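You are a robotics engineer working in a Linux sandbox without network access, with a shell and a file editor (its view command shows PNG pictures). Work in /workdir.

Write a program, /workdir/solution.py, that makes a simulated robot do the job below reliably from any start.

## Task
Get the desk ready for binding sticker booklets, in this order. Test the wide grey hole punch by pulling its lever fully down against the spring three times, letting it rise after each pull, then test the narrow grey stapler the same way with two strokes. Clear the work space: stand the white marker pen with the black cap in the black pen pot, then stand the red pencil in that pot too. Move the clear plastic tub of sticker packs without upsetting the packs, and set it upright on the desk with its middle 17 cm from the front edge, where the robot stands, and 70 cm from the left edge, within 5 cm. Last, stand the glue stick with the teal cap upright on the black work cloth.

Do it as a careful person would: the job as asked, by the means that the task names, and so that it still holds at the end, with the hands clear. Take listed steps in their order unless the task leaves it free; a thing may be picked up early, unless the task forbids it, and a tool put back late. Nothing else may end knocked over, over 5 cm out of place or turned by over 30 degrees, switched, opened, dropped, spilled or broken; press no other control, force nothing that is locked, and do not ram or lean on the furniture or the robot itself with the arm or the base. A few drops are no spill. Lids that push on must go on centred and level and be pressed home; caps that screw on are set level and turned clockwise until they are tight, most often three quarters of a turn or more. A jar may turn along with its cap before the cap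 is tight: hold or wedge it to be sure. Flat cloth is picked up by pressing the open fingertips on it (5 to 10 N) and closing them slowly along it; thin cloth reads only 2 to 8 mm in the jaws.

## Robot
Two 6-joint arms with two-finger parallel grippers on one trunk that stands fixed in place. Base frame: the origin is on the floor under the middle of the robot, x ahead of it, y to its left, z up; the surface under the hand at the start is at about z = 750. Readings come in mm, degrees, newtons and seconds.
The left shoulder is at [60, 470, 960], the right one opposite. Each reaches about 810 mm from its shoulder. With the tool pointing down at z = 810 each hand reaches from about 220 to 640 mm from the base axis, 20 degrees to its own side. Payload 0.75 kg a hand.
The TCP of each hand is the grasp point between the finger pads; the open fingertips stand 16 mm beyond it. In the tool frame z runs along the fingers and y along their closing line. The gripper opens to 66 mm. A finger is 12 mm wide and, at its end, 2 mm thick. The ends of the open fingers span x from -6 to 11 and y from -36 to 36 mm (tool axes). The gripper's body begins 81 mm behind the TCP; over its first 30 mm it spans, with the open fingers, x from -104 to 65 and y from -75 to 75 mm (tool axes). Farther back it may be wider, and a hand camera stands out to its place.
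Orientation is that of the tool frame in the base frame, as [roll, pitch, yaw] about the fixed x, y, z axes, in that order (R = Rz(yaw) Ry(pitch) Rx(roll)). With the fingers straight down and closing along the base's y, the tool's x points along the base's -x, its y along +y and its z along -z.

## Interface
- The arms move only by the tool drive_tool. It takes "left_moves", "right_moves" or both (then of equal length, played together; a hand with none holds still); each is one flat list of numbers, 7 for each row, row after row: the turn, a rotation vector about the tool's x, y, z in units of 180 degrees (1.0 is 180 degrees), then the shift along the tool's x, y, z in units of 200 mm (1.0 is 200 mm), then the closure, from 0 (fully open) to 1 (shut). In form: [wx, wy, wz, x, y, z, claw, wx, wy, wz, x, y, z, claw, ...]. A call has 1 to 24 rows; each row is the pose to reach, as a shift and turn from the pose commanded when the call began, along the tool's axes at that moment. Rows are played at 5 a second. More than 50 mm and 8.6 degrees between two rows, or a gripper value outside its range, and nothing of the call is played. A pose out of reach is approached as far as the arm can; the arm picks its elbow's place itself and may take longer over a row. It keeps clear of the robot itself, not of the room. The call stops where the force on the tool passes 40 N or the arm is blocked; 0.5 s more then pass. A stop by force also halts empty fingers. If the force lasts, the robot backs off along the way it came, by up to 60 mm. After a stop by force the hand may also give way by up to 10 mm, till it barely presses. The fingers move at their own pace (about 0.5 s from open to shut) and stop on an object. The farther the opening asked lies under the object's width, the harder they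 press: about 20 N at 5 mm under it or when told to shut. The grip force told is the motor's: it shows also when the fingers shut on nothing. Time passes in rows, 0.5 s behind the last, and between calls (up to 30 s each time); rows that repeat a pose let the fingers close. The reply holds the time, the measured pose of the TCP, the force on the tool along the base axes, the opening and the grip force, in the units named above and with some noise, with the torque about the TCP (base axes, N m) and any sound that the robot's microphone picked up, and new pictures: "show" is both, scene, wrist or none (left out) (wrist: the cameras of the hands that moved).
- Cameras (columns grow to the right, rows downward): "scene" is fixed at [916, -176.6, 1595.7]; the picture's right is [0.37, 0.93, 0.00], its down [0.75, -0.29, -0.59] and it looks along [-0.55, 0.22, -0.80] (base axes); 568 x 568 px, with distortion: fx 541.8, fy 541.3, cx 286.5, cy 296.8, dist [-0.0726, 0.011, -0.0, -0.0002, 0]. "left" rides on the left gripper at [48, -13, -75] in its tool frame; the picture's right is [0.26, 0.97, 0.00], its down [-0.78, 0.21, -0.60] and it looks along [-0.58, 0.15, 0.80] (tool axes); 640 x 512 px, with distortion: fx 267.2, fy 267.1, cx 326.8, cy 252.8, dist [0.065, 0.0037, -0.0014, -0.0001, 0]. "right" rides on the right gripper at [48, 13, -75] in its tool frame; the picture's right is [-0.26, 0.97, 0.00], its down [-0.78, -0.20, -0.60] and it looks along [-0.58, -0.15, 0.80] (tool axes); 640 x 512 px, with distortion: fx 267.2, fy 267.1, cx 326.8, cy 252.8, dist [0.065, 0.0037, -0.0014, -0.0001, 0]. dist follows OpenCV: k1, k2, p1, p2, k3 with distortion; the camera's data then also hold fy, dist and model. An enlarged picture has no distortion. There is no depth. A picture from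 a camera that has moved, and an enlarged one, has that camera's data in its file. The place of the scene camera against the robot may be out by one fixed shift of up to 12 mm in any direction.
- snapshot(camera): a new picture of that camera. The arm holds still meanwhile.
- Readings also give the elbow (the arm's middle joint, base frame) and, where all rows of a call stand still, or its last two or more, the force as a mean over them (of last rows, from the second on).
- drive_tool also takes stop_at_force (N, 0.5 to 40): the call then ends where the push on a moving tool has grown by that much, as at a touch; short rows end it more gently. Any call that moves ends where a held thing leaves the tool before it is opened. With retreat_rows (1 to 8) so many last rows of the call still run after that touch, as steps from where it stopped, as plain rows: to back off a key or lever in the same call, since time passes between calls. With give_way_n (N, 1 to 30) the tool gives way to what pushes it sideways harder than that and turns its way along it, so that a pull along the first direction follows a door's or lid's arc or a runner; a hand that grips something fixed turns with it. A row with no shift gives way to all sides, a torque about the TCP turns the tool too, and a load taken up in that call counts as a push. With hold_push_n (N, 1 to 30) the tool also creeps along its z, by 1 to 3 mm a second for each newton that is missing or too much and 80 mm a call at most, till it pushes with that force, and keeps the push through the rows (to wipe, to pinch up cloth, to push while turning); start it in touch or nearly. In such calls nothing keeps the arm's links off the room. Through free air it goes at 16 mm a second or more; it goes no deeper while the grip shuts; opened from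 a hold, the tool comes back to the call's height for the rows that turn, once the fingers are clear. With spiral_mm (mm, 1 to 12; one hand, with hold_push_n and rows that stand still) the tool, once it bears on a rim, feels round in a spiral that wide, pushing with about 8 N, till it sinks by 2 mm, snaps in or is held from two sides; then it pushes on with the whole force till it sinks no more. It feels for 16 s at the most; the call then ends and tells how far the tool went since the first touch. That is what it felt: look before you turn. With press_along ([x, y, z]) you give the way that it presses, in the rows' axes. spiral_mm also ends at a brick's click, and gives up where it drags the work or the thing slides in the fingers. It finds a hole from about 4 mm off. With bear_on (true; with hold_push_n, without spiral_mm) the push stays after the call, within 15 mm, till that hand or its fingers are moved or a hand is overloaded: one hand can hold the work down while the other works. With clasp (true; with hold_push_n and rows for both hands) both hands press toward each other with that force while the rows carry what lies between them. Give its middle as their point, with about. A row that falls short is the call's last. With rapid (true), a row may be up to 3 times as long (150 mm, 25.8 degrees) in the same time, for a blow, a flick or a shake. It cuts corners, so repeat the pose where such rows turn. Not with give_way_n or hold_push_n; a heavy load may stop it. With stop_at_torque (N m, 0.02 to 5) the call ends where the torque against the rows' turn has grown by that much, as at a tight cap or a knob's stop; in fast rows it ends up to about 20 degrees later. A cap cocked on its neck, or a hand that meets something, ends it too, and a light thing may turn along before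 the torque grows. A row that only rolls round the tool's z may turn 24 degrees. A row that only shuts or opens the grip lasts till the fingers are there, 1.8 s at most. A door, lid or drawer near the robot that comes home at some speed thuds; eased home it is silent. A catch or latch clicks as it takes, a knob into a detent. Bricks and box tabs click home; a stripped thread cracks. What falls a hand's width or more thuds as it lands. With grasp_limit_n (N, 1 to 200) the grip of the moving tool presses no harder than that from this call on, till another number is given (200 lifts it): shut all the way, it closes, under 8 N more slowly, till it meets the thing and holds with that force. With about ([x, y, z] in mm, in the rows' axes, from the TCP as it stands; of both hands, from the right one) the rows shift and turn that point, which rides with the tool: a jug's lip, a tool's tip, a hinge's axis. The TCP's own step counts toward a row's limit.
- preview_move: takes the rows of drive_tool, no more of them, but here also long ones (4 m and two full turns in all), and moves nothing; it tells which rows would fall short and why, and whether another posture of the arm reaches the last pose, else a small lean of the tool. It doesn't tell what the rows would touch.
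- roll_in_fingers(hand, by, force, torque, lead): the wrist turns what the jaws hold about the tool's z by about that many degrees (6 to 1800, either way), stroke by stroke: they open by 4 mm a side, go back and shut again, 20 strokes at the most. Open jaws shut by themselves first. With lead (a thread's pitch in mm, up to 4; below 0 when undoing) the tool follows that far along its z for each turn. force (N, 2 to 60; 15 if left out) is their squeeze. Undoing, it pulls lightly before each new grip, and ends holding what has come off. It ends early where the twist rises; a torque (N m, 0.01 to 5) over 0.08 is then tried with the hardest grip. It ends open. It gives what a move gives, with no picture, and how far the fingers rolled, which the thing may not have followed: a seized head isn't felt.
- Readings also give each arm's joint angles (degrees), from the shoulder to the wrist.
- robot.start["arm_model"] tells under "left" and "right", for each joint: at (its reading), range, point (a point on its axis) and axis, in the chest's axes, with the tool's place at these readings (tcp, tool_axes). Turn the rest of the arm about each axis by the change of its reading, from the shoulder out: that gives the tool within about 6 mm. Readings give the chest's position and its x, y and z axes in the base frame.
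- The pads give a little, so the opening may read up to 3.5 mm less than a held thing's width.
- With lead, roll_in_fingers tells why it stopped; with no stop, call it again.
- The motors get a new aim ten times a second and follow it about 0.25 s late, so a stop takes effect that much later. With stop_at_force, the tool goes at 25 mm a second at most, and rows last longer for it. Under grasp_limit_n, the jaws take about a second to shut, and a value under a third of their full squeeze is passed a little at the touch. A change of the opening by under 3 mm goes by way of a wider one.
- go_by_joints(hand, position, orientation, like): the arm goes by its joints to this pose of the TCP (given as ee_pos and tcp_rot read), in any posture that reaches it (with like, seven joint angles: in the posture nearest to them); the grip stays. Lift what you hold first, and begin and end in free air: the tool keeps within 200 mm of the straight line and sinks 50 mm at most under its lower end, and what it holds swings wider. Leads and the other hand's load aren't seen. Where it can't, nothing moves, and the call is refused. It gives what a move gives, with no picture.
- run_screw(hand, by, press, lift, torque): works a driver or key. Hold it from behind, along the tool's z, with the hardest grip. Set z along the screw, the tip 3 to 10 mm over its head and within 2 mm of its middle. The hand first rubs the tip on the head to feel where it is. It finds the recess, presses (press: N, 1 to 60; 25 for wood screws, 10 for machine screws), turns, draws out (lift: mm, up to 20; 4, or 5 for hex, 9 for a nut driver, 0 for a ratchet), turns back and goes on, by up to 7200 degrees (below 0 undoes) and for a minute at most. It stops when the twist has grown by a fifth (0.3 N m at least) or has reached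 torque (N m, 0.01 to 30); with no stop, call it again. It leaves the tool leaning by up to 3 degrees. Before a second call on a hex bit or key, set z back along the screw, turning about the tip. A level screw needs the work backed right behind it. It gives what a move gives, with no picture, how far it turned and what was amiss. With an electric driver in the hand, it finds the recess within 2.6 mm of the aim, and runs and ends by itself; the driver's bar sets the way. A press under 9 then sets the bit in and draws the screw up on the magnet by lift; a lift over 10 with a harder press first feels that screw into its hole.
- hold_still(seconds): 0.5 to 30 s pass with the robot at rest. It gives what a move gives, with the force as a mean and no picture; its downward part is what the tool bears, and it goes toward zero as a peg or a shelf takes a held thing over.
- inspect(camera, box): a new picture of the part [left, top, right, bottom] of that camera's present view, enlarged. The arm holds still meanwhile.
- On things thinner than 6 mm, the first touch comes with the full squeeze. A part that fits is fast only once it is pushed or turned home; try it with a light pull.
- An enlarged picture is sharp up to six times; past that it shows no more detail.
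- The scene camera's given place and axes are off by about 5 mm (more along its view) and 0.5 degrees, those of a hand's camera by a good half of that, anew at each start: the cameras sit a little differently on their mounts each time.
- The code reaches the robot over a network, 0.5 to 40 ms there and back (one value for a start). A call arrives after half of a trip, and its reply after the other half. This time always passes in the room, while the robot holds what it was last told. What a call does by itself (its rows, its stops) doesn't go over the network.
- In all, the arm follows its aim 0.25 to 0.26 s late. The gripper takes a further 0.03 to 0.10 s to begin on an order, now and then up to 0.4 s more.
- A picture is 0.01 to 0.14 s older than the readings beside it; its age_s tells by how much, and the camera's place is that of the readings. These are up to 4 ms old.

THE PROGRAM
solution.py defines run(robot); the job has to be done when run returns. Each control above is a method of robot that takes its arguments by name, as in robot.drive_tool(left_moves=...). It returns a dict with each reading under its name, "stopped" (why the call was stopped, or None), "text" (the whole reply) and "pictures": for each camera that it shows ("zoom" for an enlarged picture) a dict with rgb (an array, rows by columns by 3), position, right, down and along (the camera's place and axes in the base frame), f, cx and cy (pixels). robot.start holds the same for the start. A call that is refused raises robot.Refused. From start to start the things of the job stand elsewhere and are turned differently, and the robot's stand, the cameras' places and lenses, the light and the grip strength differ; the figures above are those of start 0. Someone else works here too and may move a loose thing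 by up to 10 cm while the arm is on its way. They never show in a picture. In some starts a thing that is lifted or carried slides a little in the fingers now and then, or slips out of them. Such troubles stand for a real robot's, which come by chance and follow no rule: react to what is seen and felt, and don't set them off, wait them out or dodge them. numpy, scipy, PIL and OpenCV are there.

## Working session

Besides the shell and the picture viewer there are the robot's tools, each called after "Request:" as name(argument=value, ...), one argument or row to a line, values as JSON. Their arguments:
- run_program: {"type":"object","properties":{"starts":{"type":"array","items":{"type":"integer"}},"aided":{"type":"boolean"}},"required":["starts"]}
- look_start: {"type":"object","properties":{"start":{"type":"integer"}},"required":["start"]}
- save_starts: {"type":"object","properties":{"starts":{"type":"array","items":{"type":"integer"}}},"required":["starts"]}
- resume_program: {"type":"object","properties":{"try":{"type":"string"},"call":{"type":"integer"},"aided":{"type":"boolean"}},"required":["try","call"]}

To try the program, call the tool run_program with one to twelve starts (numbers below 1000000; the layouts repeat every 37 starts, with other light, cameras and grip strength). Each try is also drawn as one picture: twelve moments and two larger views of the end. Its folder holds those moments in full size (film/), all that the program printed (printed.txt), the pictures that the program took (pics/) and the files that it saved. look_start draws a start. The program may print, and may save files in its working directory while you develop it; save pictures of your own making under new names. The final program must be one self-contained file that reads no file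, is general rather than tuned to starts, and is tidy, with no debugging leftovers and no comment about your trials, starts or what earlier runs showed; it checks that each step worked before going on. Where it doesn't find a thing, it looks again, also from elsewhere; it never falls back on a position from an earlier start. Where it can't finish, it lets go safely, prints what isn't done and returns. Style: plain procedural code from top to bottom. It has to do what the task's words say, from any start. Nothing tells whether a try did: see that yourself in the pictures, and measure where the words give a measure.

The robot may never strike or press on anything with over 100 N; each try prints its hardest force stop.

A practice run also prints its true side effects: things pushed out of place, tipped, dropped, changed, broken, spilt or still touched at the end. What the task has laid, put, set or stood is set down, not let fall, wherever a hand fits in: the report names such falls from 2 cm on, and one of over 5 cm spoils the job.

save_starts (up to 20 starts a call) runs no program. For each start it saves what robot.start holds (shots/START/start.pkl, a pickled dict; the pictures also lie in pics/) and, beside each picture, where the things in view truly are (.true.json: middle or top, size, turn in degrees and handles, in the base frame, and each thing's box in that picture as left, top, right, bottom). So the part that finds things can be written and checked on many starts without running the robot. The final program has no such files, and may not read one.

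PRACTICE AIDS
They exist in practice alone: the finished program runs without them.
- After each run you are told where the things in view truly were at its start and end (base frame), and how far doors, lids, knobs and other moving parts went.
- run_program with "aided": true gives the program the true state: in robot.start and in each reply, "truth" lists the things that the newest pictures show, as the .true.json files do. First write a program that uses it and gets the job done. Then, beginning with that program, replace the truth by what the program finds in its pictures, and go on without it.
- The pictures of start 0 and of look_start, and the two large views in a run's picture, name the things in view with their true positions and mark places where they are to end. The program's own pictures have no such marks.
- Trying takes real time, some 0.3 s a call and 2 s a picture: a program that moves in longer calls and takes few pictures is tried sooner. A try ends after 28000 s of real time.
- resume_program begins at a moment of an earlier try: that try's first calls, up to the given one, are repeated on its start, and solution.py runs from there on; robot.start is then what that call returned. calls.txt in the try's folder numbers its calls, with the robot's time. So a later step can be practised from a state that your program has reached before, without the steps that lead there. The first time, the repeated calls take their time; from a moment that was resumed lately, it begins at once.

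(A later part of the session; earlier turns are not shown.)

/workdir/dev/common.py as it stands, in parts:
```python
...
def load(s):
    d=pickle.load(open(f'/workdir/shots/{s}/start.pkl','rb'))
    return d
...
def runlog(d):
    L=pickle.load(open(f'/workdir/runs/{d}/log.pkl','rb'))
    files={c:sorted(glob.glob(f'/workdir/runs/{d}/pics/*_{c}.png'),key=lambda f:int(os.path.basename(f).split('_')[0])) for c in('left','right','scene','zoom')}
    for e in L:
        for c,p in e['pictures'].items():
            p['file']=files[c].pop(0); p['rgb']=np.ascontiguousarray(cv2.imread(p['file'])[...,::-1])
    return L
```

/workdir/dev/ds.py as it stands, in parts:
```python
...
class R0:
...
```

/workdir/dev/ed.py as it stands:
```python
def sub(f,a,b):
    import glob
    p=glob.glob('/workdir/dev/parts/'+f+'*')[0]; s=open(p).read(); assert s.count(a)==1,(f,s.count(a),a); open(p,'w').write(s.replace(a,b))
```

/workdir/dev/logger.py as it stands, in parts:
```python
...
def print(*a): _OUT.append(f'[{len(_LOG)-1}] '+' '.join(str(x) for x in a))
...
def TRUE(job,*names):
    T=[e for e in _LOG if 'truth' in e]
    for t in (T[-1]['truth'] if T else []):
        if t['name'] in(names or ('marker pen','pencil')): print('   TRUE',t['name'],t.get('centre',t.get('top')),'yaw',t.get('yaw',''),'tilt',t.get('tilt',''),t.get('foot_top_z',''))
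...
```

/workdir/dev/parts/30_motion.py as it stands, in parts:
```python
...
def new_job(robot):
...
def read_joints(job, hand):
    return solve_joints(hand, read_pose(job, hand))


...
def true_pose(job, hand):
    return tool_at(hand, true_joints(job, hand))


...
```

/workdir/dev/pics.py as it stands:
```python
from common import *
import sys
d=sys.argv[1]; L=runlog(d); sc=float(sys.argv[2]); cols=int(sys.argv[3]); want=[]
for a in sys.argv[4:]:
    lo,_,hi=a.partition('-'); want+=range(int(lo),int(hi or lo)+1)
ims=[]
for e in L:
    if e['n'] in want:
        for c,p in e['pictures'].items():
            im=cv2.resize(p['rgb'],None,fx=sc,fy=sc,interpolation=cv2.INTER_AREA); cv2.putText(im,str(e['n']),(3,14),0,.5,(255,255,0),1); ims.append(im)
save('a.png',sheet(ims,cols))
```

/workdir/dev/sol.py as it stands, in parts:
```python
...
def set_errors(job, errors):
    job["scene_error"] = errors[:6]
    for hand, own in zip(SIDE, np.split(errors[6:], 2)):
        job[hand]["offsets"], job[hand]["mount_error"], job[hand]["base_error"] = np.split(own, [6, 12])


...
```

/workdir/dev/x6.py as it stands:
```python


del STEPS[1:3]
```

```bash
cd /workdir; cat runs/010_start1/out.txt | grep -v "^\[[0-9]*\] pen " | cut -c1-190
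```

```text
[11] fit ['pen pot'] [594.3 320.4 750. ] 0 [0.91, 0.59, 0.38, 0.91]
[11] top red [  1.2  12.9 138.3] [  6.5   5.  -56.7] 1.12
[17] fit ['marker'] [440.9 179.3 759. ] -92 [0.65, 0.46, 0.57, 0.65]
[22] take marker (array([-0.2, -0.2,  0.3]), array([-2.7,  1.8, -1.8])) 19.0 [-13.1, 3.3, 11.3]
[23]    TRUE marker pen [436.0, 180.0, 797.0] yaw 86.0 tilt 1 [787.0, 807.0]
[23]    TRUE pencil [342.0, 354.0, 754.0] yaw -176.0 tilt 0 [750.0, 758.0]
[23]    TRUE pencil [562.0, 336.0, 839.0] yaw -21.0 tilt 83 [753.0, 925.0]
[23]    TRUE marker pen [591.0, 341.0, 821.0] yaw 23.0 tilt 90 [754.0, 889.0]
[23]    TRUE pencil [621.0, 312.0, 839.0] yaw 158.0 tilt 96 [753.0, 925.0]
[26] entry [ 10 -10   0] room 6.319572448380605 azimuth -36 drop 12 gap 0.37790364764184226 66
[31] fit ['pen pot'] [593.8 320.4 750. ] 0 [0.9, 0.31, 0.35, 0.89]
[31] held 0.55 (array([ 0. , -0.9, -2.6]), array([ 5. , -5.7,  0.8])) tip [610.2 321.7 938.4] axis [  0.9   2.5 -57.2]
[37] held 0.53 (array([-0. , -0.1, -1.5]), array([-0.8,  2.1, -0.7])) tip [603.  309.5 903. ] axis [  0.6   1.4 -57.3]
[37] at [-0.8 -0.9 -0. ] [6.7, -0.4, -4.8]
[37]    TRUE marker pen [599.0, 309.0, 972.0] yaw 71.0 tilt 91 [904.0, 1040.0]
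[37]    TRUE pencil [342.0, 354.0, 754.0] yaw -176.0 tilt 0 [750.0, 758.0]
[37]    TRUE pencil [621.0, 312.0, 839.0] yaw 158.0 tilt 96 [753.0, 925.0]
[37]    TRUE pencil [562.0, 336.0, 839.0] yaw -21.0 tilt 83 [753.0, 925.0]
[37]    TRUE marker pen [591.0, 341.0, 821.0] yaw 23.0 tilt 90 [754.0, 889.0]
[40] held 0.48 (array([ 0. , -1. , -0.3]), array([ 1.1, -1.1,  1.1])) tip [602.7 311.5 848.6] axis [ -0.6   0.7 -57.3]
[40] at [-1.1  1.2  0.6] [2.9, -1.0, 5.9]
[40]    TRUE marker pen [600.0, 310.0, 919.0] yaw 73.0 tilt 91 [850.0, 987.0]
[40]    TRUE pencil [342.0, 354.0, 754.0] yaw -176.0 tilt 0 [750.0, 758.0]
[40]    TRUE pencil [621.0, 312.0, 839.0] yaw 158.0 tilt 96 [753.0, 925.0]
[40]    TRUE pencil [562.0, 336.0, 839.0] yaw -21.0 tilt 83 [753.0, 925.0]
[40]    TRUE marker pen [591.0, 341.0, 821.0] yaw 23.0 tilt 90 [754.0, 889.0]
[41] bottom [ 1.2  1.9 17. ] [3.4, 0.3, 5.9]
[43]    TRUE marker pen [601.0, 311.0, 837.0] yaw 82.0 tilt 92 [769.0, 906.0]
[43]    TRUE pencil [342.0, 354.0, 754.0] yaw -176.0 tilt 0 [750.0, 758.0]
[43]    TRUE pencil [620.0, 310.0, 839.0] yaw 154.0 tilt 96 [753.0, 925.0]
[43]    TRUE pencil [561.0, 335.0, 839.0] yaw -21.0 tilt 83 [753.0, 925.0]
[43]    TRUE marker pen [591.0, 339.0, 821.0] yaw 22.0 tilt 90 [754.0, 889.0]
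[50] fit ['pen pot'] [594.4 319.6 750. ] 0 [0.89, 0.29, 0.77, 0.89]
[50] top red [  0.4  14.1 138.7] [  3.1  10.8 -56.2] 0.98
[50] top -1.0 [ 11.9  -7.6 138.2] [ -2.8   3.3 -57.1] 0.6
[50]    TRUE marker pen [603.0, 308.0, 822.0] yaw 44.0 tilt 89 [754.0, 890.0]
[50]    TRUE pencil [342.0, 354.0, 754.0] yaw -176.0 tilt 0 [750.0, 758.0]
[59] fit ['pencil'] [341.3 350.4 754. ] 4 [0.91, 0.69, 0.8, 0.91]
[64] take pencil (array([-0.2, -0.4, -0.1]), array([-2.5, -0.8, -5.3])) 6.6 [-9.5, 3.8, 15.7]
[65]    TRUE marker pen [603.0, 308.0, 822.0] yaw 44.0 tilt 89 [754.0, 890.0]
[65]    TRUE pencil [341.0, 354.0, 791.0] yaw -176.0 tilt 1 [786.0, 796.0]
[65]    TRUE pencil [561.0, 335.0, 839.0] yaw -21.0 tilt 83 [753.0, 925.0]
[65]    TRUE marker pen [591.0, 339.0, 821.0] yaw 22.0 tilt 90 [754.0, 889.0]
[65]    TRUE pencil [620.0, 310.0, 839.0] yaw 154.0 tilt 96 [753.0, 925.0]
[68] entry [-18   0   0] room 9.853132553767278 azimuth 36 drop 4 gap 5.3961652068313075 78
[72] fit ['pen pot'] [594.3 320.3 750. ] 0 [0.88, 0.52, 0.35, 0.88]
[72] held 0.92 (array([ 0. , -0.1,  0.5]), array([-0.3,  1.4,  1.5])) tip [578.3 319.9 949.1] axis [ 0.1  0.2 57.3]
[75] held 0.93 (array([ 0. , -0.1,  0.2]), array([-0.2,  0.3, -0.4])) tip [576.  321.  902.6] axis [ 0.1  0.  57.3]
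[75] at [-0.4  0.6 -0.4] [1.5, -0.9, 6.7]
[75]    TRUE marker pen [603.0, 308.0, 822.0] yaw 44.0 tilt 89 [754.0, 890.0]
[75]    TRUE pencil [573.0, 326.0, 991.0] yaw 4.0 tilt 90 [905.0, 1077.0]
[75]    TRUE pencil [561.0, 335.0, 839.0] yaw -21.0 tilt 83 [753.0, 925.0]
[75]    TRUE pencil [620.0, 310.0, 839.0] yaw 154.0 tilt 96 [753.0, 925.0]
[75]    TRUE marker pen [591.0, 339.0, 821.0] yaw 22.0 tilt 90 [754.0, 889.0]
[78] held 0.8 (array([0. , 0.3, 1.5]), array([ 0.7, -0.9,  0.3])) tip [574.2 322.7 847.6] axis [ 0.9 -1.4 57.3]
[78] at [-2.1  2.3 -0.4] [2.2, -2.2, 5.9]
[78]    TRUE marker pen [603.0, 308.0, 822.0] yaw 44.0 tilt 89 [754.0, 890.0]
[78]    TRUE pencil [573.0, 325.0, 935.0] yaw 28.0 tilt 90 [849.0, 1021.0]
[78]    TRUE pencil [561.0, 335.0, 839.0] yaw -21.0 tilt 83 [753.0, 925.0]
[78]    TRUE pencil [620.0, 310.0, 839.0] yaw 154.0 tilt 96 [753.0, 925.0]
[78]    TRUE marker pen [591.0, 339.0, 821.0] yaw 22.0 tilt 90 [754.0, 889.0]
[79] bottom [0.  1.2 9.6] [1.5, -2.9, 5.2]
[81]    TRUE marker pen [603.0, 308.0, 822.0] yaw 44.0 tilt 89 [754.0, 890.0]
[81]    TRUE pencil [573.0, 325.0, 848.0] yaw -44.0 tilt 90 [762.0, 934.0]
[81]    TRUE pencil [561.0, 335.0, 839.0] yaw -21.0 tilt 83 [753.0, 925.0]
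[81]    TRUE pencil [620.0, 310.0, 839.0] yaw 154.0 tilt 96 [753.0, 925.0]
[81]    TRUE marker pen [591.0, 339.0, 821.0] yaw 22.0 tilt 90 [754.0, 889.0]
[89] fit ['pen pot'] [594.2 319.8 750. ] 0 [0.89, 0.31, 0.32, 0.89]
[89] top red [  0.6  13.7 138.6] [  2.7  11.7 -56. ] 0.98
[89] top -1.0 [ 12.   -7.9 138.6] [ -2.4   3.2 -57.2] 0.57
[89]    TRUE marker pen [603.0, 308.0, 822.0] yaw 41.0 tilt 89 [754.0, 890.0]
[89]    TRUE pencil [560.0, 318.0, 839.0] yaw 19.0 tilt 101 [753.0, 924.0]
[89] pencil top [-40.5  -8.4 148. ] 0.75
[94] fit ['tub'] [640.8  73.  750. ] 45 [0.98, 0.51, 0.45, 0.98]
[94] off [ 315.7 -174.9    0. ]
[94]    TRUE sticker tub [639.0, 77.0, 783.0] yaw -135.0 tilt 0 [750.0, 816.0]
[99] fit ['tub'] [640.6  73.3 750. ] 45 [0.9, 0.47, 0.35, 0.9]
[104] pulled [-76.   38.7   0. ] 6.088571455288729 None [14.8, -10.8, -8.2]
[110] fit ['tub'] [571.8 106.3 750. ] 42 [1.0, 0.43, 0.38, 1.0]
[113] fit ['tub'] [571.7 106.3 750. ] 42 [0.97, 0.46, 0.43, 0.97]
[113] way left 20 34 529 gap 21 end 3.7795268306829204 -12 reach 538
[124] take tub (array([0.1, 0.2, 0.3]), array([ 1.1, -0.4, -1.1])) 2.2 [-3.2, 2.4, 6.1]
[127]    TRUE sticker tub [572.0, 111.0, 802.0] yaw -138.0 tilt 2 [767.0, 838.0]
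[129] carry (array([-0.1,  0.3, -0.5]), array([-0.6, -0.7, -2.3])) [481.1 178.8 771. ] 101.36468549561567 2.4
[129]    TRUE sticker tub [479.0, 181.0, 802.0] yaw -79.0 tilt 3 [765.0, 838.0]
[131] carry (array([0.5, 0.2, 0.2]), array([ 1.9, -1. , -5.6])) [421.9 285.6 775. ] 77.93615474243593 2.2
[131]    TRUE sticker tub [419.0, 288.0, 805.0] yaw -102.0 tilt 2 [769.0, 841.0]
[133] carry (array([ 0.4, -0.3, -0.1]), array([-0.9, -0.8,  0.3])) [324.7 247.1 769.1] 30.26979018003856 2.2
[133]    TRUE sticker tub [322.0, 250.0, 799.0] yaw -150.0 tilt 2 [762.0, 836.0]
[136] down (array([0.1, 0.1, 0.1]), array([ 0.1,  0.2, -0.8])) [-4.3, 0.9, 6.8]
[136]    TRUE sticker tub [320.0, 250.0, 783.0] yaw -150.0 tilt 0 [750.0, 816.0]
[136]    TRUE glue stick [363.0, -256.0, 798.0] yaw -128.0 tilt 0 [750.0, 847.0]
[143] fit ['tub'] [322.8 246.8 750. ] 29 [0.84, 0.41, 0.39, 0.84]
[143] off [-2.3 -1.1  0. ]
[143]    TRUE sticker tub [320.0, 250.0, 783.0] yaw -150.0 tilt 0 [750.0, 816.0]
[147] fit ['glue stick'] [ 364.4 -257.2  798.5] 0 [0.78, 0.74, 0.68, 0.78]
[147]    TRUE glue stick [363.0, -256.0, 798.0] yaw -128.0 tilt 0 [750.0, 847.0]
[151] fit ['glue stick'] [ 364.7 -256.8  798.5] 0 [0.65, 0.47, 0.4, 0.65]
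[156] take glue stick (array([-0. , -0.1, -0. ]), array([ 0.8,  0.5, -0.6])) 23.6 [1.1, -0.3, 8.7]
[160] held 0.72 (array([-0. ,  9. ,  6.8]), array([-3.1, -1.7,  4.6])) tip [ 471.1 -375.2  772. ] axis [ 9.8  6.2 56.1]
[160]    TRUE glue stick [482.0, -367.0, 823.0] yaw -130.0 tilt 0 [775.0, 872.0]
[163] held 0.76 (array([ -0.1, -11.1,  -8.4]), array([-3.1,  3.1, -1.5])) tip [ 488.  -354.7  773.6] axis [ -4.8 -13.2  55.5]
[163]    TRUE glue stick [486.0, -365.0, 828.0] yaw -95.0 tilt 12 [777.0, 878.0]
[167] held 0.75 (array([ 0.2, 11.4,  6.9]), array([ 4.8, -5.1,  0.1])) tip [ 486.9 -353.9  781.6] axis [ -5.2 -12.2  55.7]
[167]    TRUE glue stick [483.0, -365.0, 831.0] yaw 89.0 tilt 3 [782.0, 880.0]
[172] down (array([ 0.2, -0. , -0.4]), array([-0.4, -0.7, -0.8])) [4.1, 0.1, 6.5]
[172]    TRUE sticker tub [320.0, 250.0, 783.0] yaw -150.0 tilt 0 [750.0, 816.0]
[172]    TRUE glue stick [486.0, -364.0, 804.0] yaw -87.0 tilt 11 [753.0, 854.0]
[178] fit ['glue stick'] [ 489.3 -355.9  798.5] 0 [0.78, 0.72, 0.53, 0.77]
[178]    TRUE glue stick [489.0, -355.0, 800.0] yaw -88.0 tilt 0 [751.0, 848.0]
[178] All done.
```

```bash
cd /workdir; cat > dev/o.sh <<'E'
#!/bin/sh
# o.sh DIR [lo hi]
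awk -v lo=${2:-0} -v hi=${3:-99999} '{n=substr($1,2)+0; if(n>=lo&&n<=hi) print}' /workdir/runs/$1/out.txt | grep -v "^\[[0-9]*\] pen \|TRUE p\|TRUE m" | sed 's/array(//g; s/np.float64//g; s/\])/]/g; s/  */ /g; s/\(\.[0-9][0-9]\)[0-9]*/\1/g' | cut -c1-170
E
chmod +x dev/o.sh; dev/o.sh 010_start2 0 105; echo; dev/o.sh 010_start31
```

```text
[11] fit ['pen pot'] [528.5 509.5 750. ] 0 [0.87, 0.25, 0.29, 0.87]
[11] top red [ 9.9 11.9 137.7] [ 0.3 -3.3 -57.2] 1.14
[17] fit ['marker'] [398.9 230.4 759. ] 52 [0.64, 0.51, 0.32, 0.64]
[23] take marker ([-0.1, -0. , -0.1], [-1.4, 0.7, -1.3]) 15.4 [-14.5, 2.5, 8.5]
[27] entry [-10 -6 0] room 7.13 azimuth 72 drop 4 gap 1.13 99
[31] fit ['pen pot'] [528.5 509. 750. ] 0 [0.81, 0.68, 0.27, 0.81]
[31] held 0.57 ([0. , 0.8, 6.8], [-0.6, 5.1, -1.7]) tip [515.2 503.4 944.8] axis [ 6.2 -2.6 56.9]
[34] held 0.64 ([0. , 2. , 1.4], [-1.1, 0.4, 0.3]) tip [517.5 505.6 902.3] axis [ 1. -2. 57.3]
[34] at [-1. 2.6 -0.7] [18.6, -4.7, 1.9]
[37] held 0.56 ([-0.6, -4.1, 0.8], [ 4.8, 0.7, -3.5]) tip [517.5 495.1 853.7] axis [ 1.2 3.8 57.2]
[37] at [-1. -7.9 5.7] [0.3, -1.1, 5.0]
[38] bottom [ 3.1 -2.7 9.9] [2.9, -0.7, 7.4]
[47] fit ['pen pot'] [519.8 512.2 750. ] 0 [0.77, 0.58, 0.3, 0.77]
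[47] top red [-30.3 1.3 137.9] [ 3.5 4.5 -57. ] 0.69
[47] top 1.0 [-24.9 -19.4 136.6] [ 1.1 9.5 -56.5] 0.69
[55] fit ['pencil'] [256.1 439.9 754. ] 120 [0.85, 0.7, 0.68, 0.85]
[60] take pencil ([ 0.3, 0.2, -0.2], [ 1.2, -0.6, -0.6]) 5.8 [-4.6, 1.6, 11.1]
[64] entry [6 8 0] room 20.87 azimuth 72 drop 4 gap 15.61 90
[68] fit ['pen pot'] [520.2 511. 750. ] 0 [0.71, 0.4, 0.27, 0.71]
[68] held 0.88 ([ 0. , -0. , -0.5], [-2.2, -0.5, 0.3]) tip [525.5 520.1 946.8] axis [ 0.4 -0.4 -57.3]
[72] held 0.91 ([-0. , -0. , -0.2], [-0. , -0.2, 0. ]) tip [525.9 519.4 901.7] axis [ -0. 0. -57.3]
[72] at [-0.3 0.4 -1.3] [4.2, 0.0, -4.4]
[75] held 0.94 ([-0. , 0.6, -0.2], [0.6, 0.1, 0.9]) tip [526.9 517.5 847.6] axis [ 0.2 -0.2 -57.3]
[75] at [ 0.7 -1.5 -0.4] [1.6, -1.2, 5.6]
[76] bottom [ 0.3 -2.7 8.1] [1.0, -1.0, 5.8]
[85] fit ['pen pot'] [519.6 512.2 750. ] 0 [0.8, 0.56, 0.23, 0.8]
[85] top red [-28.9 3.1 137.7] [ -0.3 2. -57.3] 0.71
[85] top 1.0 [-27.9 -14.4 136.8] [ 6.1 1.7 -56.9] 0.8
[85] pencil top [ 5.1 9. 148. ] 0.81
[90] fit ['tub'] [594.4 130.8 750. ] 45 [0.91, 0.43, 0.45, 0.91]
[90] off [ 322.7 -173.7 0. ]
[90] TRUE sticker tub [589.0, 127.0, 783.0] yaw -135.0 tilt 0 [750.0, 816.0]
[95] fit ['tub'] [594.4 130.7 750. ] 45 [0.93, 0.47, 0.45, 0.93]
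[95] way left 20 31 812 gap 11 end 23.05 -48 reach 536
[100] take tub ([ 0.4, -0.1, -0.4], [-1. , 1.5, 1. ]) 2.1 [9.3, -5.0, 7.3]
[104] TRUE sticker tub [586.0, 126.0, 802.0] yaw -135.0 tilt 2 [766.0, 837.0]

[11] fit ['pen pot'] [617.6 359.8 750. ] 0 [0.96, 0.44, 0.34, 0.96]
[11] top red [-12.9 -8.2 136.9] [ 5.9 3.4 -56.9] 1.2
[17] fit ['marker'] [426.1 249.7 759. ] 96 [0.64, 0.71, 0.56, 0.64]
[22] take marker ([ 0. , -0.2, -0.2], [-2.6, 0.6, -2. ]) 16.0 [-11.2, 0.7, 11.4]
[26] entry [ 4 16 0] room 6.08 azimuth 30 drop 8 gap 2.74 63
[30] fit ['pen pot'] [617.4 359.7 750. ] 0 [0.88, 0.38, 0.3, 0.88]
[30] held 0.41 ([-0.3, 6.4, 4.3], [-0.2, 0.4, 7.8]) tip [634.5 389.8 946.6] axis [-3.6 -6.8 56.8]
[33] held 0.42 ([ 0. , -0.1, 1.4], [-1.1, 0.7, 1.3]) tip [621.4 377.4 900.7] axis [ 1. -1.2 57.3]
[33] at [ 0. 1.7 -2.3] [-0.3, -0.4, 4.5]
[36] held 0.35 ([0.1, 2.8, 3.2], [-0.6, -1.6, 2.3]) tip [622.8 384. 849.4] axis [-0.2 -4.3 57.1]
[36] at [1.4 8.3 1.4] [3.9, -2.2, 7.5]
[37] bottom [-1.3 -0.2 11.8] [2.1, -0.8, 5.4]
[47] fit ['pen pot'] [617.7 359.7 750. ] 0 [0.91, 0.36, 0.38, 0.91]
[47] top red [-16.2 -8.4 136.9] [ 3. 4.7 -57. ] 1.19
[47] top 1.0 [ -2.2 25.5 136.1] [ 7. -5.9 -56.6] 0.62
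[55] fit ['pencil'] [308.7 221.7 754. ] 78 [0.89, 0.7, 0.62, 0.89]
[60] take pencil ([-0.5, -0.5, -0.4], [-4.8, 1.9, -5.1]) 22.6 [0.6, -0.8, -0.2]
[60] Trouble: the pencil is not in the fingers.
[70] fit ['pencil'] [308.7 223.2 754. ] 78 [0.89, 0.7, 0.57, 0.89]
[75] take pencil ([-0.2, -0.3, -0.2], [-5. , 1.2, -4.9]) 22.6 [1.5, -2.7, -3.3]
[75] Trouble: the pencil is not in the fingers.
[85] fit ['pencil'] [308.1 222.1 754. ] 78 [0.9, 0.71, 0.55, 0.9]
[90] take pencil ([ 0.1, -0.6, 0.1], [-6.3, 1.1, -3.6]) 17.1 [4.7, -1.5, -2.4]
[90] Trouble: the pencil is not in the fingers.
[100] fit ['pencil'] [307.7 222.3 754. ] 78 [0.9, 0.7, 0.66, 0.9]
[105] take pencil ([-0.1, -1. , -0.3], [-5.1, 0.1, -4.8]) 14.9 [-1.6, -1.6, -1.1]
[105] Trouble: the pencil is not in the fingers.
[115] fit ['pencil'] [307.1 221.9 754. ] 77 [0.89, 0.73, 0.62, 0.89]
[119] take pencil ([-0.1, -0.1, 0.6], [-4.9, -0.4, -5.1]) 22.9 [-0.8, -1.2, -0.6]
[119] Trouble: the pencil is not in the fingers.
[129] fit ['pencil'] [304.1 221.5 754. ] 78 [0.87, 0.69, 0.56, 0.87]
[133] take pencil ([-0.1, -0.8, -0.2], [-5. , -0. , -4.9]) 15.9 [1.6, -1.1, -1.6]
[133] Trouble: the pencil is not in the fingers.
[137] Not done: standing the pencil in the pen pot, moving the tub, standing the glue stick on the cloth.
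```

```bash
cd /workdir; dev/o.sh 010_start6 | grep -v " top \| held \| at \|'pen pot'"
```

```text
[13] fit ['marker'] [473.6 -89.8 759. ] -100 [0.7, 0.44, 0.41, 0.7]
[24] take marker ([ 0.1, -0.2, 0. ], [-0.2, -2.2, -0.8]) 15.6 [-16.1, -14.7, 7.1]
[28] down ([-0. , 0.1, -0.1], [-0.3, 0.7, 0.7]) [4.6, 5.5, 4.5]
[28] TRUE sticker tub [639.0, -123.0, 783.0] yaw -135.0 tilt 0 [750.0, 816.0]
[28] TRUE glue stick [355.0, -410.0, 798.0] yaw 153.0 tilt 0 [750.0, 847.0]
[37] fit ['marker'] [460. -79.4 759. ] -91 [0.7, 0.65, 0.47, 0.7]
[46] take marker ([ 0. , -0.1, 0.5], [-1.3, -0.1, -1. ]) 19.3 [-9.1, 8.2, 7.6]
[50] entry [ 8 -10 0] room 8.67 azimuth -42 drop 12 gap 2.26 9
[66] bottom [-0.8 -0.6 17.1] [3.8, -2.1, 5.7]
[84] fit ['pencil'] [324.1 107.4 754. ] -56 [0.83, 0.66, 0.64, 0.83]
[95] take pencil ([ 0. , -0.2, 0. ], [-0.3, 0.9, -2.1]) 6.1 [0.1, 1.7, 9.7]
[99] down ([ 0. , -0.1, -0.2], [-0.2, 1. , 0. ]) [2.5, -5.6, 10.3]
[99] TRUE sticker tub [639.0, -123.0, 783.0] yaw -135.0 tilt 0 [750.0, 816.0]
[99] TRUE glue stick [355.0, -410.0, 798.0] yaw 153.0 tilt 0 [750.0, 847.0]
[106] fit ['pencil'] [341.7 121.5 754. ] -30 [0.85, 0.69, 0.68, 0.85]
[112] take pencil ([-0.3, -0.7, -0.6], [-4.5, 2.1, -2. ]) 15.4 [0.7, -1.9, 0.0]
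[112] Trouble: the pencil is not in the fingers.
[122] fit ['pencil'] [343.9 124. 754. ] -32 [0.84, 0.69, 0.67, 0.84]
[128] take pencil ([-0.6, -0.4, -1.4], [-4.5, 3.8, -2. ]) 26.2 [-2.2, -0.1, 1.9]
[128] Trouble: the pencil is not in the fingers.
[138] fit ['pencil'] [349.4 131.7 754. ] -29 [0.87, 0.7, 0.69, 0.87]
[141] fit ['pencil'] [349. 131.7 754. ] -29 [0.87, 0.7, 0.68, 0.87]
[145] take pencil ([-0.4, -0.9, -0.8], [-3.8, 2.3, -2.5]) 19.4 [-0.3, 0.6, -0.3]
[145] Trouble: the pencil is not in the fingers.
[155] fit ['pencil'] [354.3 138.2 754. ] -28 [0.86, 0.7, 0.68, 0.86]
[160] take pencil ([ 0.4, -0.4, 0.5], [-4.2, -3.5, -2.2]) 5.5 [-9.5, 8.3, 16.0]
[164] entry [-18 2 0] room 10.28 azimuth -48 drop 4 gap -0.64 42
[176] bottom [-3.1 -3.3 6.7] [1.7, -1.0, 6.2]
[190] fit ['tub'] [ 646. -123. 750.] 45 [0.82, 0.49, 0.42, 0.82]
[190] off [ 313.3 -171.6 0. ]
[190] TRUE sticker tub [639.0, -123.0, 783.0] yaw -135.0 tilt 0 [750.0, 816.0]
[195] fit ['tub'] [ 646. -123.1 750. ] 45 [0.75, 0.43, 0.29, 0.75]
[201] pulled [-80.8 15.6 0. ] 4.42 None [16.0, 13.5, -6.9]
[207] fit ['tub'] [ 585.2 -111.8 750. ] 38 [0.77, 0.37, 0.39, 0.15]
[210] fit ['tub'] [ 585.2 -111.9 750. ] 38 [0.75, 0.38, 0.4, 0.75]
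[210] way right 20 35 653 gap 18 end 7.47 0 reach 546
[215] take tub ([ 0.2, 0.1, -0.2], [ 2.5, -3. , 1.7]) 2.1 [-11.0, -11.5, 3.8]
[223] TRUE sticker tub [575.0, -111.0, 792.0] yaw -143.0 tilt 5 [752.0, 832.0]
[224] Trouble: the hand was stopped with the tub.
[229] down ([-0.1, -1.1, 0.2], [-3.7, 0.1, -5.6]) [4.8, 5.2, 1.0]
[229] TRUE sticker tub [566.0, -111.0, 788.0] yaw -142.0 tilt 2 [749.0, 826.0]
[229] TRUE glue stick [355.0, -410.0, 798.0] yaw 153.0 tilt 0 [750.0, 847.0]
[237] fit ['tub'] [ 573.8 -110.5 750. ] 38 [0.85, 0.49, 0.41, 0.85]
[237] off [ 241.1 -159.1 0. ]
[237] TRUE sticker tub [567.0, -111.0, 783.0] yaw -142.0 tilt 0 [750.0, 816.0]
[242] fit ['tub'] [ 573.9 -110.4 750. ] 38 [0.76, 0.42, 0.37, 0.76]
[242] way right 20 35 644 gap 15 end 1.57 -6 reach 562
[247] take tub ([ 0.2, -0. , -0.2], [-1.1, -1.4, 1.6]) 2.1 [-5.0, -4.7, 5.0]
[251] TRUE sticker tub [561.0, -111.0, 798.0] yaw -143.0 tilt 5 [757.0, 840.0]
[253] carry ([ 1.7, -0.8, -0.8], [ -6.1, -6.7, -12.6]) [497.4 -12.7 787.2] 93.08 2.1
[253] TRUE sticker tub [492.0, -22.0, 783.0] yaw -92.0 tilt 0 [750.0, 816.0]
[255] carry ([ 1.9, -0.8, -1.1], [ -6.9, -13.8, -11.6]) [386.7 99.9 787.7] 98.08 2.1
[255] TRUE sticker tub [381.0, 97.0, 783.0] yaw -82.0 tilt 0 [750.0, 816.0]
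[258] carry ([-1.3, -0.6, -1.9], [ -1. , 14.9, -19.1]) [318.6 61.8 786. ] 34.28 4.1
[258] TRUE sticker tub [334.0, 80.0, 783.0] yaw -119.0 tilt 0 [750.0, 816.0]
[265] Trouble: the tub is not in the fingers.
[271] fit ['tub'] [360.8 65.4 750. ] 59 [0.88, 0.45, 0.48, 0.13]
[273] fit ['tub'] [360.9 65.5 750. ] 59 [0.87, 0.45, 0.47, 0.87]
[273] off [28.2 16.9 0. ]
[273] TRUE sticker tub [353.0, 66.0, 783.0] yaw -121.0 tilt 0 [750.0, 816.0]
[277] fit ['glue stick'] [ 360.5 -411.6 798.5] 0 [0.76, 0.71, 0.53, 0.76]
[277] TRUE glue stick [355.0, -410.0, 798.0] yaw 153.0 tilt 0 [750.0, 847.0]
[281] fit ['glue stick'] [ 364.5 -406.5 798.5] 0 [0.6, 0.6, 0.49, 0.6]
[285] take glue stick ([-0.3, -0.1, -0.6], [-1.6, 1.2, -0.5]) 23.8 [-2.4, -1.2, 6.5]
[289] TRUE glue stick [482.0, -561.0, 816.0] yaw 158.0 tilt 2 [767.0, 865.0]
[293] TRUE glue stick [483.0, -562.0, 828.0] yaw -119.0 tilt 9 [777.0, 878.0]
[296] TRUE glue stick [483.0, -562.0, 828.0] yaw -93.0 tilt 2 [779.0, 877.0]
[298] down ([ 0.1, -0.1, -0.2], [-0.4, -0.5, -1.6]) [5.9, -1.5, 9.3]
[298] TRUE sticker tub [353.0, 66.0, 783.0] yaw -121.0 tilt 0 [750.0, 816.0]
[298] TRUE glue stick [481.0, -563.0, 800.0] yaw -84.0 tilt 4 [750.0, 849.0]
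[304] fit ['glue stick'] [ 483.4 -565.1 798.5] 0 [0.79, 0.73, 0.77, 0.79]
[304] TRUE glue stick [478.0, -562.0, 800.0] yaw -74.0 tilt 1 [751.0, 849.0]
[304] All done.
```

```bash
cd /workdir/dev; cat > calls.py <<'E'
from ds import *
import pickle
d,h,lo,hi=sys.argv[1],sys.argv[2],int(sys.argv[3]),int(sys.argv[4]); L=pickle.load(open(f'/workdir/runs/{d}/log.pkl','rb'))
job=new_job(R0(L[0])); set_errors(job,L[0]['errors'])
for e in L[lo:hi+1]:
    if 'left_ee_pos' in e:
        job['reading']=e; p=true_pose(job,h); nx=L[min(e['n']+1,len(L)-1)]
        tr=[(t['centre'],t.get('tilt')) for t in e.get('truth',[]) if t['name'] in sys.argv[5:]]
        print(e['n'],'%.1f'%e['clock'],'/'.join([s for s in e['stack'] if s not in('play','follow','run','attempt')][-2:]),p[:3,3],'aim',nx['aim'][h][:3,3]-e[h+'_ee_pos'],'j3',round(read_joints(job,h)[2]),'w',e[h+'_gripper_width'],'F',e[h+'_ft_force'],(e['stopped'] or '')[:75],*tr)
E
python3 calls.py 010_start31 left 56 60; python3 calls.py 010_start6 right 214 265 'sticker tub'; python3 pics.py 010_start6 0.6 4 222-223 250-258
```

```text
56 120.4 take/set_fingers [323.7 301.  820.2] aim [-3.8  1.4 -5.8] j3 134 w 27.9 F [4.7, -0.4, 6.1] 
57 122.1 take/move [322.6 295.6 775.5] aim [ 0.7  2.3 -4. ] j3 132 w 27.9 F [-10.2, 1.9, 7.0] 
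58 123.5 move/settle [324.3 296.2 775.7] aim [6.5 3.  5.5] j3 132 w 27.9 F [-4.8, 0.3, -9.7] 
59 125.5 take/move [325.9 296.8 769.4] aim [ -0.9   3.8 -11. ] j3 132 w 29.3 F [-10.3, 5.7, 27.0] 
60 126.2 take/set_fingers [326.5 296.9 769.6] aim [0. 0. 0.] j3 132 w 22.6 F [0.6, -0.8, -0.2] stopped in row 1 (left hand): the force on the tool passed its limit at 40 
214 412.0 take/move [540.5 -56.8 795.9] aim [-3.1 -2.2 -5.4] j3 66 w 26.1 F [-4.0, -3.6, 5.8]  ([578.0, -112.0, 783.0], 0)
215 413.3 take/set_fingers [541.4 -57.4 795.5] aim [-4.  -1.6 -5.1] j3 66 w 2.1 F [-11.0, -11.5, 3.8]  ([578.0, -113.0, 783.0], 0)
216 415.4 carry_tub/move [537.8 -57.1 801.6] aim [ 3.3  7.4 39. ] j3 65 w 2.2 F [9.4, 8.4, -14.1]  ([573.0, -114.0, 787.0], 2)
217 416.8 move/settle [535.2 -55.7 805.6] aim [ 5.9  6.6 46.2] j3 66 w 2.5 F [17.3, 16.2, -18.2]  ([570.0, -112.0, 788.0], 4)
218 418.1 move/settle [537.4 -56.7 807.5] aim [10.6  6.2 57.7] j3 65 w 2.5 F [13.2, 14.3, -20.5]  ([573.0, -113.0, 791.0], 4)
219 419.4 move/settle [540.1 -55.1 811.4] aim [10.   6.6 60.5] j3 64 w 2.8 F [11.8, 12.5, -21.0]  ([576.0, -111.0, 794.0], 4)
220 420.8 move/settle [540.4 -52.8 813.2] aim [0. 0. 0.] j3 65 w 2.8 F [0.4, -0.1, -3.1] stopped in row 4 (right hand): the force on the tool passed its limit at 40 ([577.0, -109.0, 794.0], 5)
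221 422.1 move/settle [539.8 -57.4 809.9] aim [ 0.2  3.8 14.1] j3 65 w 2.9 F [11.7, 10.8, -7.3]  ([576.0, -113.0, 792.0], 5)
222 423.4 move/settle [538.8 -55.5 810.3] aim [ 3.9  7.6 26. ] j3 65 w 2.9 F [4.0, 3.6, -9.7]  ([575.0, -111.0, 792.0], 5)
224 425.1 move_tub/carry_tub [528.9 -56.6 799.2] aim [0. 0. 0.] j3 68 w 2.2 F [-13.8, -13.3, -2.7] stopped in row 6 (right hand): the force on the tool passed its limit at 40 ([567.0, -111.0, 785.0], 1)
225 426.4 set_down/move [528.5 -58.3 795.6] aim [-0.9  2.7 16.3] j3 69 w 2.2 F [20.5, 20.0, -8.8]  ([567.0, -113.0, 783.0], 0)
226 427.7 move/settle [525.3 -60.1 798.9] aim [ 1.   5.4 22.8] j3 71 w 2.2 F [20.7, 20.0, -12.4]  ([563.0, -115.0, 785.0], 1)
227 429.1 move/settle [525.  -59.5 800.3] aim [ 4.2  7.6 30.2] j3 70 w 2.3 F [-2.1, -1.1, -14.0]  ([563.0, -115.0, 785.0], 2)
228 430.4 move/settle [527.2 -56.7 804.4] aim [ 5.1  7.6 32.1] j3 70 w 2.2 F [2.8, 3.9, -14.2]  ([566.0, -111.0, 788.0], 3)
229 432.1 set_down/move [527.5 -56.5 802.2] aim [-3.1 -1.4 -8. ] j3 71 w 2.1 F [4.8, 5.2, 1.0]  ([566.0, -111.0, 788.0], 2)
230 433.4 set_down/set_fingers [527.3 -56.4 801.8] aim [-2.8 -1.5 -7.5] j3 71 w 8.2 F [-10.1, -8.4, 1.8]  ([567.0, -111.0, 783.0], 0)
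231 434.8 release/set_fingers [528.3 -57.4 802.2] aim [-4.  -0.5 -8. ] j3 71 w 26.5 F [-3.8, -5.2, 1.2]  ([567.0, -111.0, 783.0], 0)
232 437.1 release/move [519.5 -61.8 874.7] aim [-4.8 -0.3  9.2] j3 75 w 26.5 F [15.7, 16.4, -5.0]  ([567.0, -111.0, 783.0], 0)
233 440.7 park/travel [ 513.9 -461.9 1002.7] aim [-3.3 -3.8  4.2] j3 93 w 26.5 F [16.6, 0.6, 1.4]  ([567.0, -111.0, 783.0], 0)
234 444.2 park/travel [ 275.9 -622.2 1053.2] aim [-0.1  1.2  5.5] j3 111 w 26.5 F [10.8, -7.0, 4.5]  ([567.0, -111.0, 783.0], 0)
238 448.0 approach/set_fingers [ 275.  -621.8 1052.9] aim [0.8 0.8 5.8] j3 111 w 66.0 F [9.5, -6.4, 3.1]  ([567.0, -111.0, 783.0], 0)
239 451.8 approach/travel [ 536.3 -424.4  997. ] aim [ 5.5  0.8 -3.4] j3 88 w 66.0 F [-15.7, -2.3, -3.8]  ([567.0, -111.0, 783.0], 0)
240 455.3 approach/travel [524.1 -42.4 883. ] aim [-2.   3.2 -8.6] j3 65 w 66.0 F [-14.9, -17.7, 1.3]  ([567.0, -111.0, 783.0], 0)
243 461.6 carry_tub/travel [530.2 -48.1 874.8] aim [ -3.4  -2.7 -16.2] j3 65 w 66.0 F [3.5, 4.5, 6.3]  ([567.0, -111.0, 783.0], 0)
244 462.9 take/set_fingers [529.3 -48.2 873.2] aim [ -2.5  -2.6 -14.5] j3 65 w 25.9 F [4.4, 5.3, 4.7]  ([567.0, -111.0, 783.0], 0)
245 464.5 take/move [529.5 -53.9 842.7] aim [ -4.5  -2.6 -16.7] j3 67 w 25.9 F [4.1, 4.2, 5.5]  ([567.0, -111.0, 783.0], 0)
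246 468.0 take/move [530.6 -53.7 796.8] aim [ -6.9  -2.7 -15.4] j3 68 w 25.9 F [1.4, 1.0, 6.1]  ([567.0, -111.0, 783.0], 0)
247 469.3 take/set_fingers [531.2 -53.1 797.3] aim [ -7.5  -3.3 -15.8] j3 68 w 2.1 F [-5.0, -4.7, 5.0]  ([566.0, -111.0, 783.0], 0)
248 471.5 carry_tub/move [526.5 -57.  797.9] aim [-1.5  3.9 19.3] j3 68 w 2.1 F [13.1, 12.7, -12.6]  ([561.0, -115.0, 784.0], 0)
249 472.8 move/settle [527.  -53.3 812.2] aim [ 0.2  4.2 25.3] j3 68 w 2.7 F [21.3, 21.4, -11.9]  ([560.0, -112.0, 793.0], 4)
250 474.1 move/settle [526.7 -53.5 817.3] aim [ 3.5  3.2 26. ] j3 69 w 2.7 F [20.8, 21.0, -13.2]  ([561.0, -111.0, 798.0], 5)
252 479.0 move_tub/carry_tub [424.7 -15.5 832.4] aim [-6.5  2.8 -8.3] j3 81 w 2.1 F [-10.7, -13.8, 2.7]  ([492.0, -22.0, 783.0], 0)
254 483.3 move_tub/carry_tub [314.3  90.7 832.5] aim [-17.2   0.5  -4.6] j3 72 w 2.1 F [11.5, 9.9, 3.7]  ([381.0, 97.0, 783.0], 0)
256 486.6 move_tub/carry_tub [259.2 118.7 832. ] aim [-20.3  -8.4 -30.1] j3 71 w 3.1 F [1.8, -12.2, 11.6]  ([323.0, 91.0, 787.0], 4)
257 489.5 move_tub/carry_tub [279.6 121.2 833.8] aim [  2.7 -13.7 -32.9] j3 53 w 4.1 F [-10.3, -25.1, 16.4]  ([334.0, 80.0, 783.0], 0)
259 491.5 set_down/move [287.3 123.3 833.7] aim [  9.8 -27.5 -58.7] j3 54 w 4.1 F [-11.5, -2.9, 29.8]  ([341.0, 80.0, 783.0], 0)
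260 492.9 move/settle [287.9 123.8 833.5] aim [0. 0. 0.] j3 54 w 4.1 F [-1.6, -6.0, -1.1] stopped in row 4 (right hand): the force on the tool passed its limit at 43 ([341.0, 81.0, 783.0], 0)
261 494.2 move/settle [288.1 123.8 833.5] aim [  7.  -16.9 -35.3] j3 54 w 4.1 F [-1.3, 14.9, 18.1]  ([341.0, 81.0, 783.0], 0)
262 495.5 move/settle [288.7 123.6 833.8] aim [ 12.5 -30.8 -61.4] j3 54 w 4.2 F [-8.6, -3.9, 27.3]  ([342.0, 80.0, 783.0], 0)
263 497.0 move/settle [290.4 122.  833.6] aim [0. 0. 0.] j3 53 w 4.1 F [-0.3, -3.9, 2.3] stopped in row 4 (right hand): the force on the tool passed its limit at 40 ([343.0, 78.0, 783.0], 0)
264 497.9 move/settle [289.5 122.8 835.9] aim [0. 0. 0.] j3 54 w 0.3 F [0.5, -2.4, 0.4] stopped in row 2 (right hand): the held thing left the tool; the commanded  ([344.0, 78.0, 783.0], 0)
265 499.2 move/settle [289.8 122.7 835.7] aim [  5.3 -15.8 -37.5] j3 54 w 0.3 F [-3.1, 9.9, 19.5]  ([344.0, 78.0, 783.0], 0)
```

View /workdir/viz/a.png

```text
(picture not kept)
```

```bash
cd /workdir/dev; python3 calls.py 010_start1 left 123 138 'sticker tub'; python3 calls.py 010_start2 left 27 42; python3 - <<'E'
from common import *
L=runlog('010_start2')
for n in (11,31,34,37,40,47,85):
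    T={}
    for e in L[n-1:n+1]:
        for t in e.get('truth',[]):
            if t['name'] in('pen','pencil','marker pen','pen pot') and 'centre' in t and t['centre'][2]>790: T[(t['name'][:6],*map(int,t['centre']))]=(t.get('yaw'),t.get('tilt'))
    print(n,T)
E
python3 pics.py 010_start2 0.62 4 30-31 33-34 36-37 39-40
```

```text
123 248.2 take/move [522.3 159.9 799.7] aim [-2.1  0.9 -5.9] j3 65 w 25.9 F [2.3, -1.3, 5.0]  ([570.0, 110.0, 783.0], 0)
124 249.5 take/set_fingers [522.4 159.8 799.1] aim [-2.2  1.  -5.3] j3 65 w 2.2 F [-3.2, 2.4, 6.1]  ([569.0, 110.0, 783.0], 0)
125 251.5 carry_tub/move [519.1 162.8 805.8] aim [ 9.1 -6.3 34.3] j3 64 w 2.3 F [-0.4, 0.2, -14.2]  ([566.0, 114.0, 786.0], 3)
126 252.8 move/settle [524.4 160.1 820.4] aim [ 8.1 -5.2 32.4] j3 64 w 2.3 F [17.7, -13.1, -11.5]  ([572.0, 111.0, 802.0], 2)
128 258.1 move_tub/carry_tub [410.2 163.5 820.4] aim [ 3.4 -4.6 21. ] j3 93 w 2.4 F [15.3, -14.5, -11.8]  ([479.0, 181.0, 802.0], 3)
130 262.5 move_tub/carry_tub [350.3 299.8 823.7] aim [ 4.5 -1.   9.3] j3 127 w 2.2 F [12.0, -9.1, -11.3]  ([419.0, 288.0, 805.0], 2)
132 267.4 move_tub/carry_tub [286.6 309.4 817.8] aim [ 2.5 -2.3  7.8] j3 139 w 2.2 F [11.8, -7.0, -12.4]  ([322.0, 250.0, 799.0], 2)
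134 269.1 set_down/move [287.9 306.9 814.3] aim [-2.   1.1 -2.4] j3 139 w 2.3 F [1.4, -0.7, 3.8]  ([323.0, 247.0, 796.0], 2)
135 270.4 move/settle [285.  309.2 808.6] aim [-1.3  2.  -2.9] j3 139 w 2.3 F [0.5, -0.8, 2.3]  ([320.0, 250.0, 789.0], 3)
136 272.3 set_down/move [285.2 309.9 798.8] aim [-1.9  2.4 -4.4] j3 140 w 2.1 F [-4.3, 0.9, 6.8]  ([320.0, 250.0, 783.0], 0)
137 273.6 set_down/set_fingers [284.7 310.3 797.8] aim [-1.4  2.  -3.4] j3 140 w 8.0 F [0.6, 0.8, 4.2]  ([320.0, 250.0, 783.0], 0)
138 275.0 release/set_fingers [284.7 310.4 797.7] aim [-1.4  1.9 -3.3] j3 140 w 26.2 F [-0.1, 0.6, 2.3]  ([320.0, 250.0, 783.0], 0)
28 68.8 carry/travel [ 525.3  464.6 1086.9] aim [-3.9  3.2 18.4] j3 63 w 15.4 F [1.6, 1.3, -8.1] 
29 71.7 carry/travel [ 515.7  496.2 1075.4] aim [-3.4  1.1 12.1] j3 80 w 15.5 F [19.9, -4.3, 5.0] 
32 76.0 lower_into_pot/move [ 504.8  500.  1033.5] aim [-2.   2.7 11.5] j3 89 w 15.5 F [18.6, -4.7, 1.9] 
35 80.1 lower_into_pot/move [503.7 501.4 979.8] aim [-0.3  2.2 -3.5] j3 96 w 15.5 F [0.3, -1.1, 5.0] 
38 85.4 lower_into_pot/move [504.1 499.  885.7] aim [-3.2  2.2 -5.2] j3 104 w 15.4 F [2.9, -0.7, 7.4] 
41 86.9 release/set_fingers [503.7 499.2 884.4] aim [-2.7  2.  -3.9] j3 104 w 25.3 F [-0.5, -0.7, 5.3] 
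42 89.5 release/move [492.3 468.4 935.9] aim [ 1.3 -0.4 13.2] j3 102 w 25.4 F [6.5, -0.2, -6.6] 
11 {('pencil', 506, 532, 839): (-55.0, 83), ('pen', 495, 502, 825): (3.0, 83), ('pen', 510, 480, 825): (65.0, 97)}
31 {('marker', 513, 500, 1014): (-171.0, 90), ('pencil', 542, 478, 839): (124.0, 96), ('pencil', 506, 532, 839): (-55.0, 83), ('pen', 510, 480, 825): (65.0, 97), ('pen', 495, 502, 825): (3.0, 83), ('pen', 552, 506, 825): (179.0, 91), ('marker', 533, 519, 821): (-11.0, 90)}
34 {('marker', 508, 502, 972): (-19.0, 90), ('pencil', 506, 532, 839): (-55.0, 83), ('pencil', 542, 478, 839): (124.0, 96), ('pen', 495, 502, 825): (3.0, 83), ('pen', 510, 480, 825): (65.0, 97), ('pen', 552, 506, 825): (179.0, 91), ('marker', 533, 519, 821): (-11.0, 90), ('pen po', 524, 505, 799): (-117.0, 0)}
37 {('marker', 508, 502, 918): (-26.0, 89), ('pencil', 506, 532, 839): (-55.0, 83), ('pencil', 542, 478, 839): (124.0, 96), ('pen', 495, 502, 825): (3.0, 83), ('pen', 510, 480, 825): (65.0, 97), ('pen', 552, 506, 825): (179.0, 91), ('marker', 533, 519, 821): (-11.0, 90), ('pen po', 524, 505, 799): (-117.0, 0)}
40 {('marker', 511, 504, 825): (-2.0, 92), ('pencil', 529, 477, 841): (75.0, 91), ('pencil', 502, 533, 840): (-53.0, 83), ('pen', 491, 505, 825): (-8.0, 82), ('pen', 507, 481, 825): (63.0, 97), ('pen', 544, 517, 826): (-99.0, 99), ('marker', 529, 520, 823): (-17.0, 92), ('pen po', 520, 506, 800): (-117.0, 1), ('marker', 528, 521, 823): (-15.0, 92), ('pen', 543, 518, 823): (-86.0, 103)}
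47 {('marker', 504, 496, 821): (27.0, 101), ('pencil', 508, 534, 840): (-147.0, 86), ('pen', 489, 504, 824): (-12.0, 78), ('marker', 503, 521, 820): (-4.0, 110), ('pen', 502, 482, 824): (92.0, 97)}
85 {('marker', 498, 495, 821): (8.0, 95), ('pencil', 521, 512, 840): (85.0, 85), ('pencil', 507, 537, 840): (-124.0, 86), ('pen', 489, 505, 824): (-11.0, 79), ('marker', 503, 522, 820): (-4.0, 110), ('pen', 526, 516, 814): (-66.0, 83)}
```

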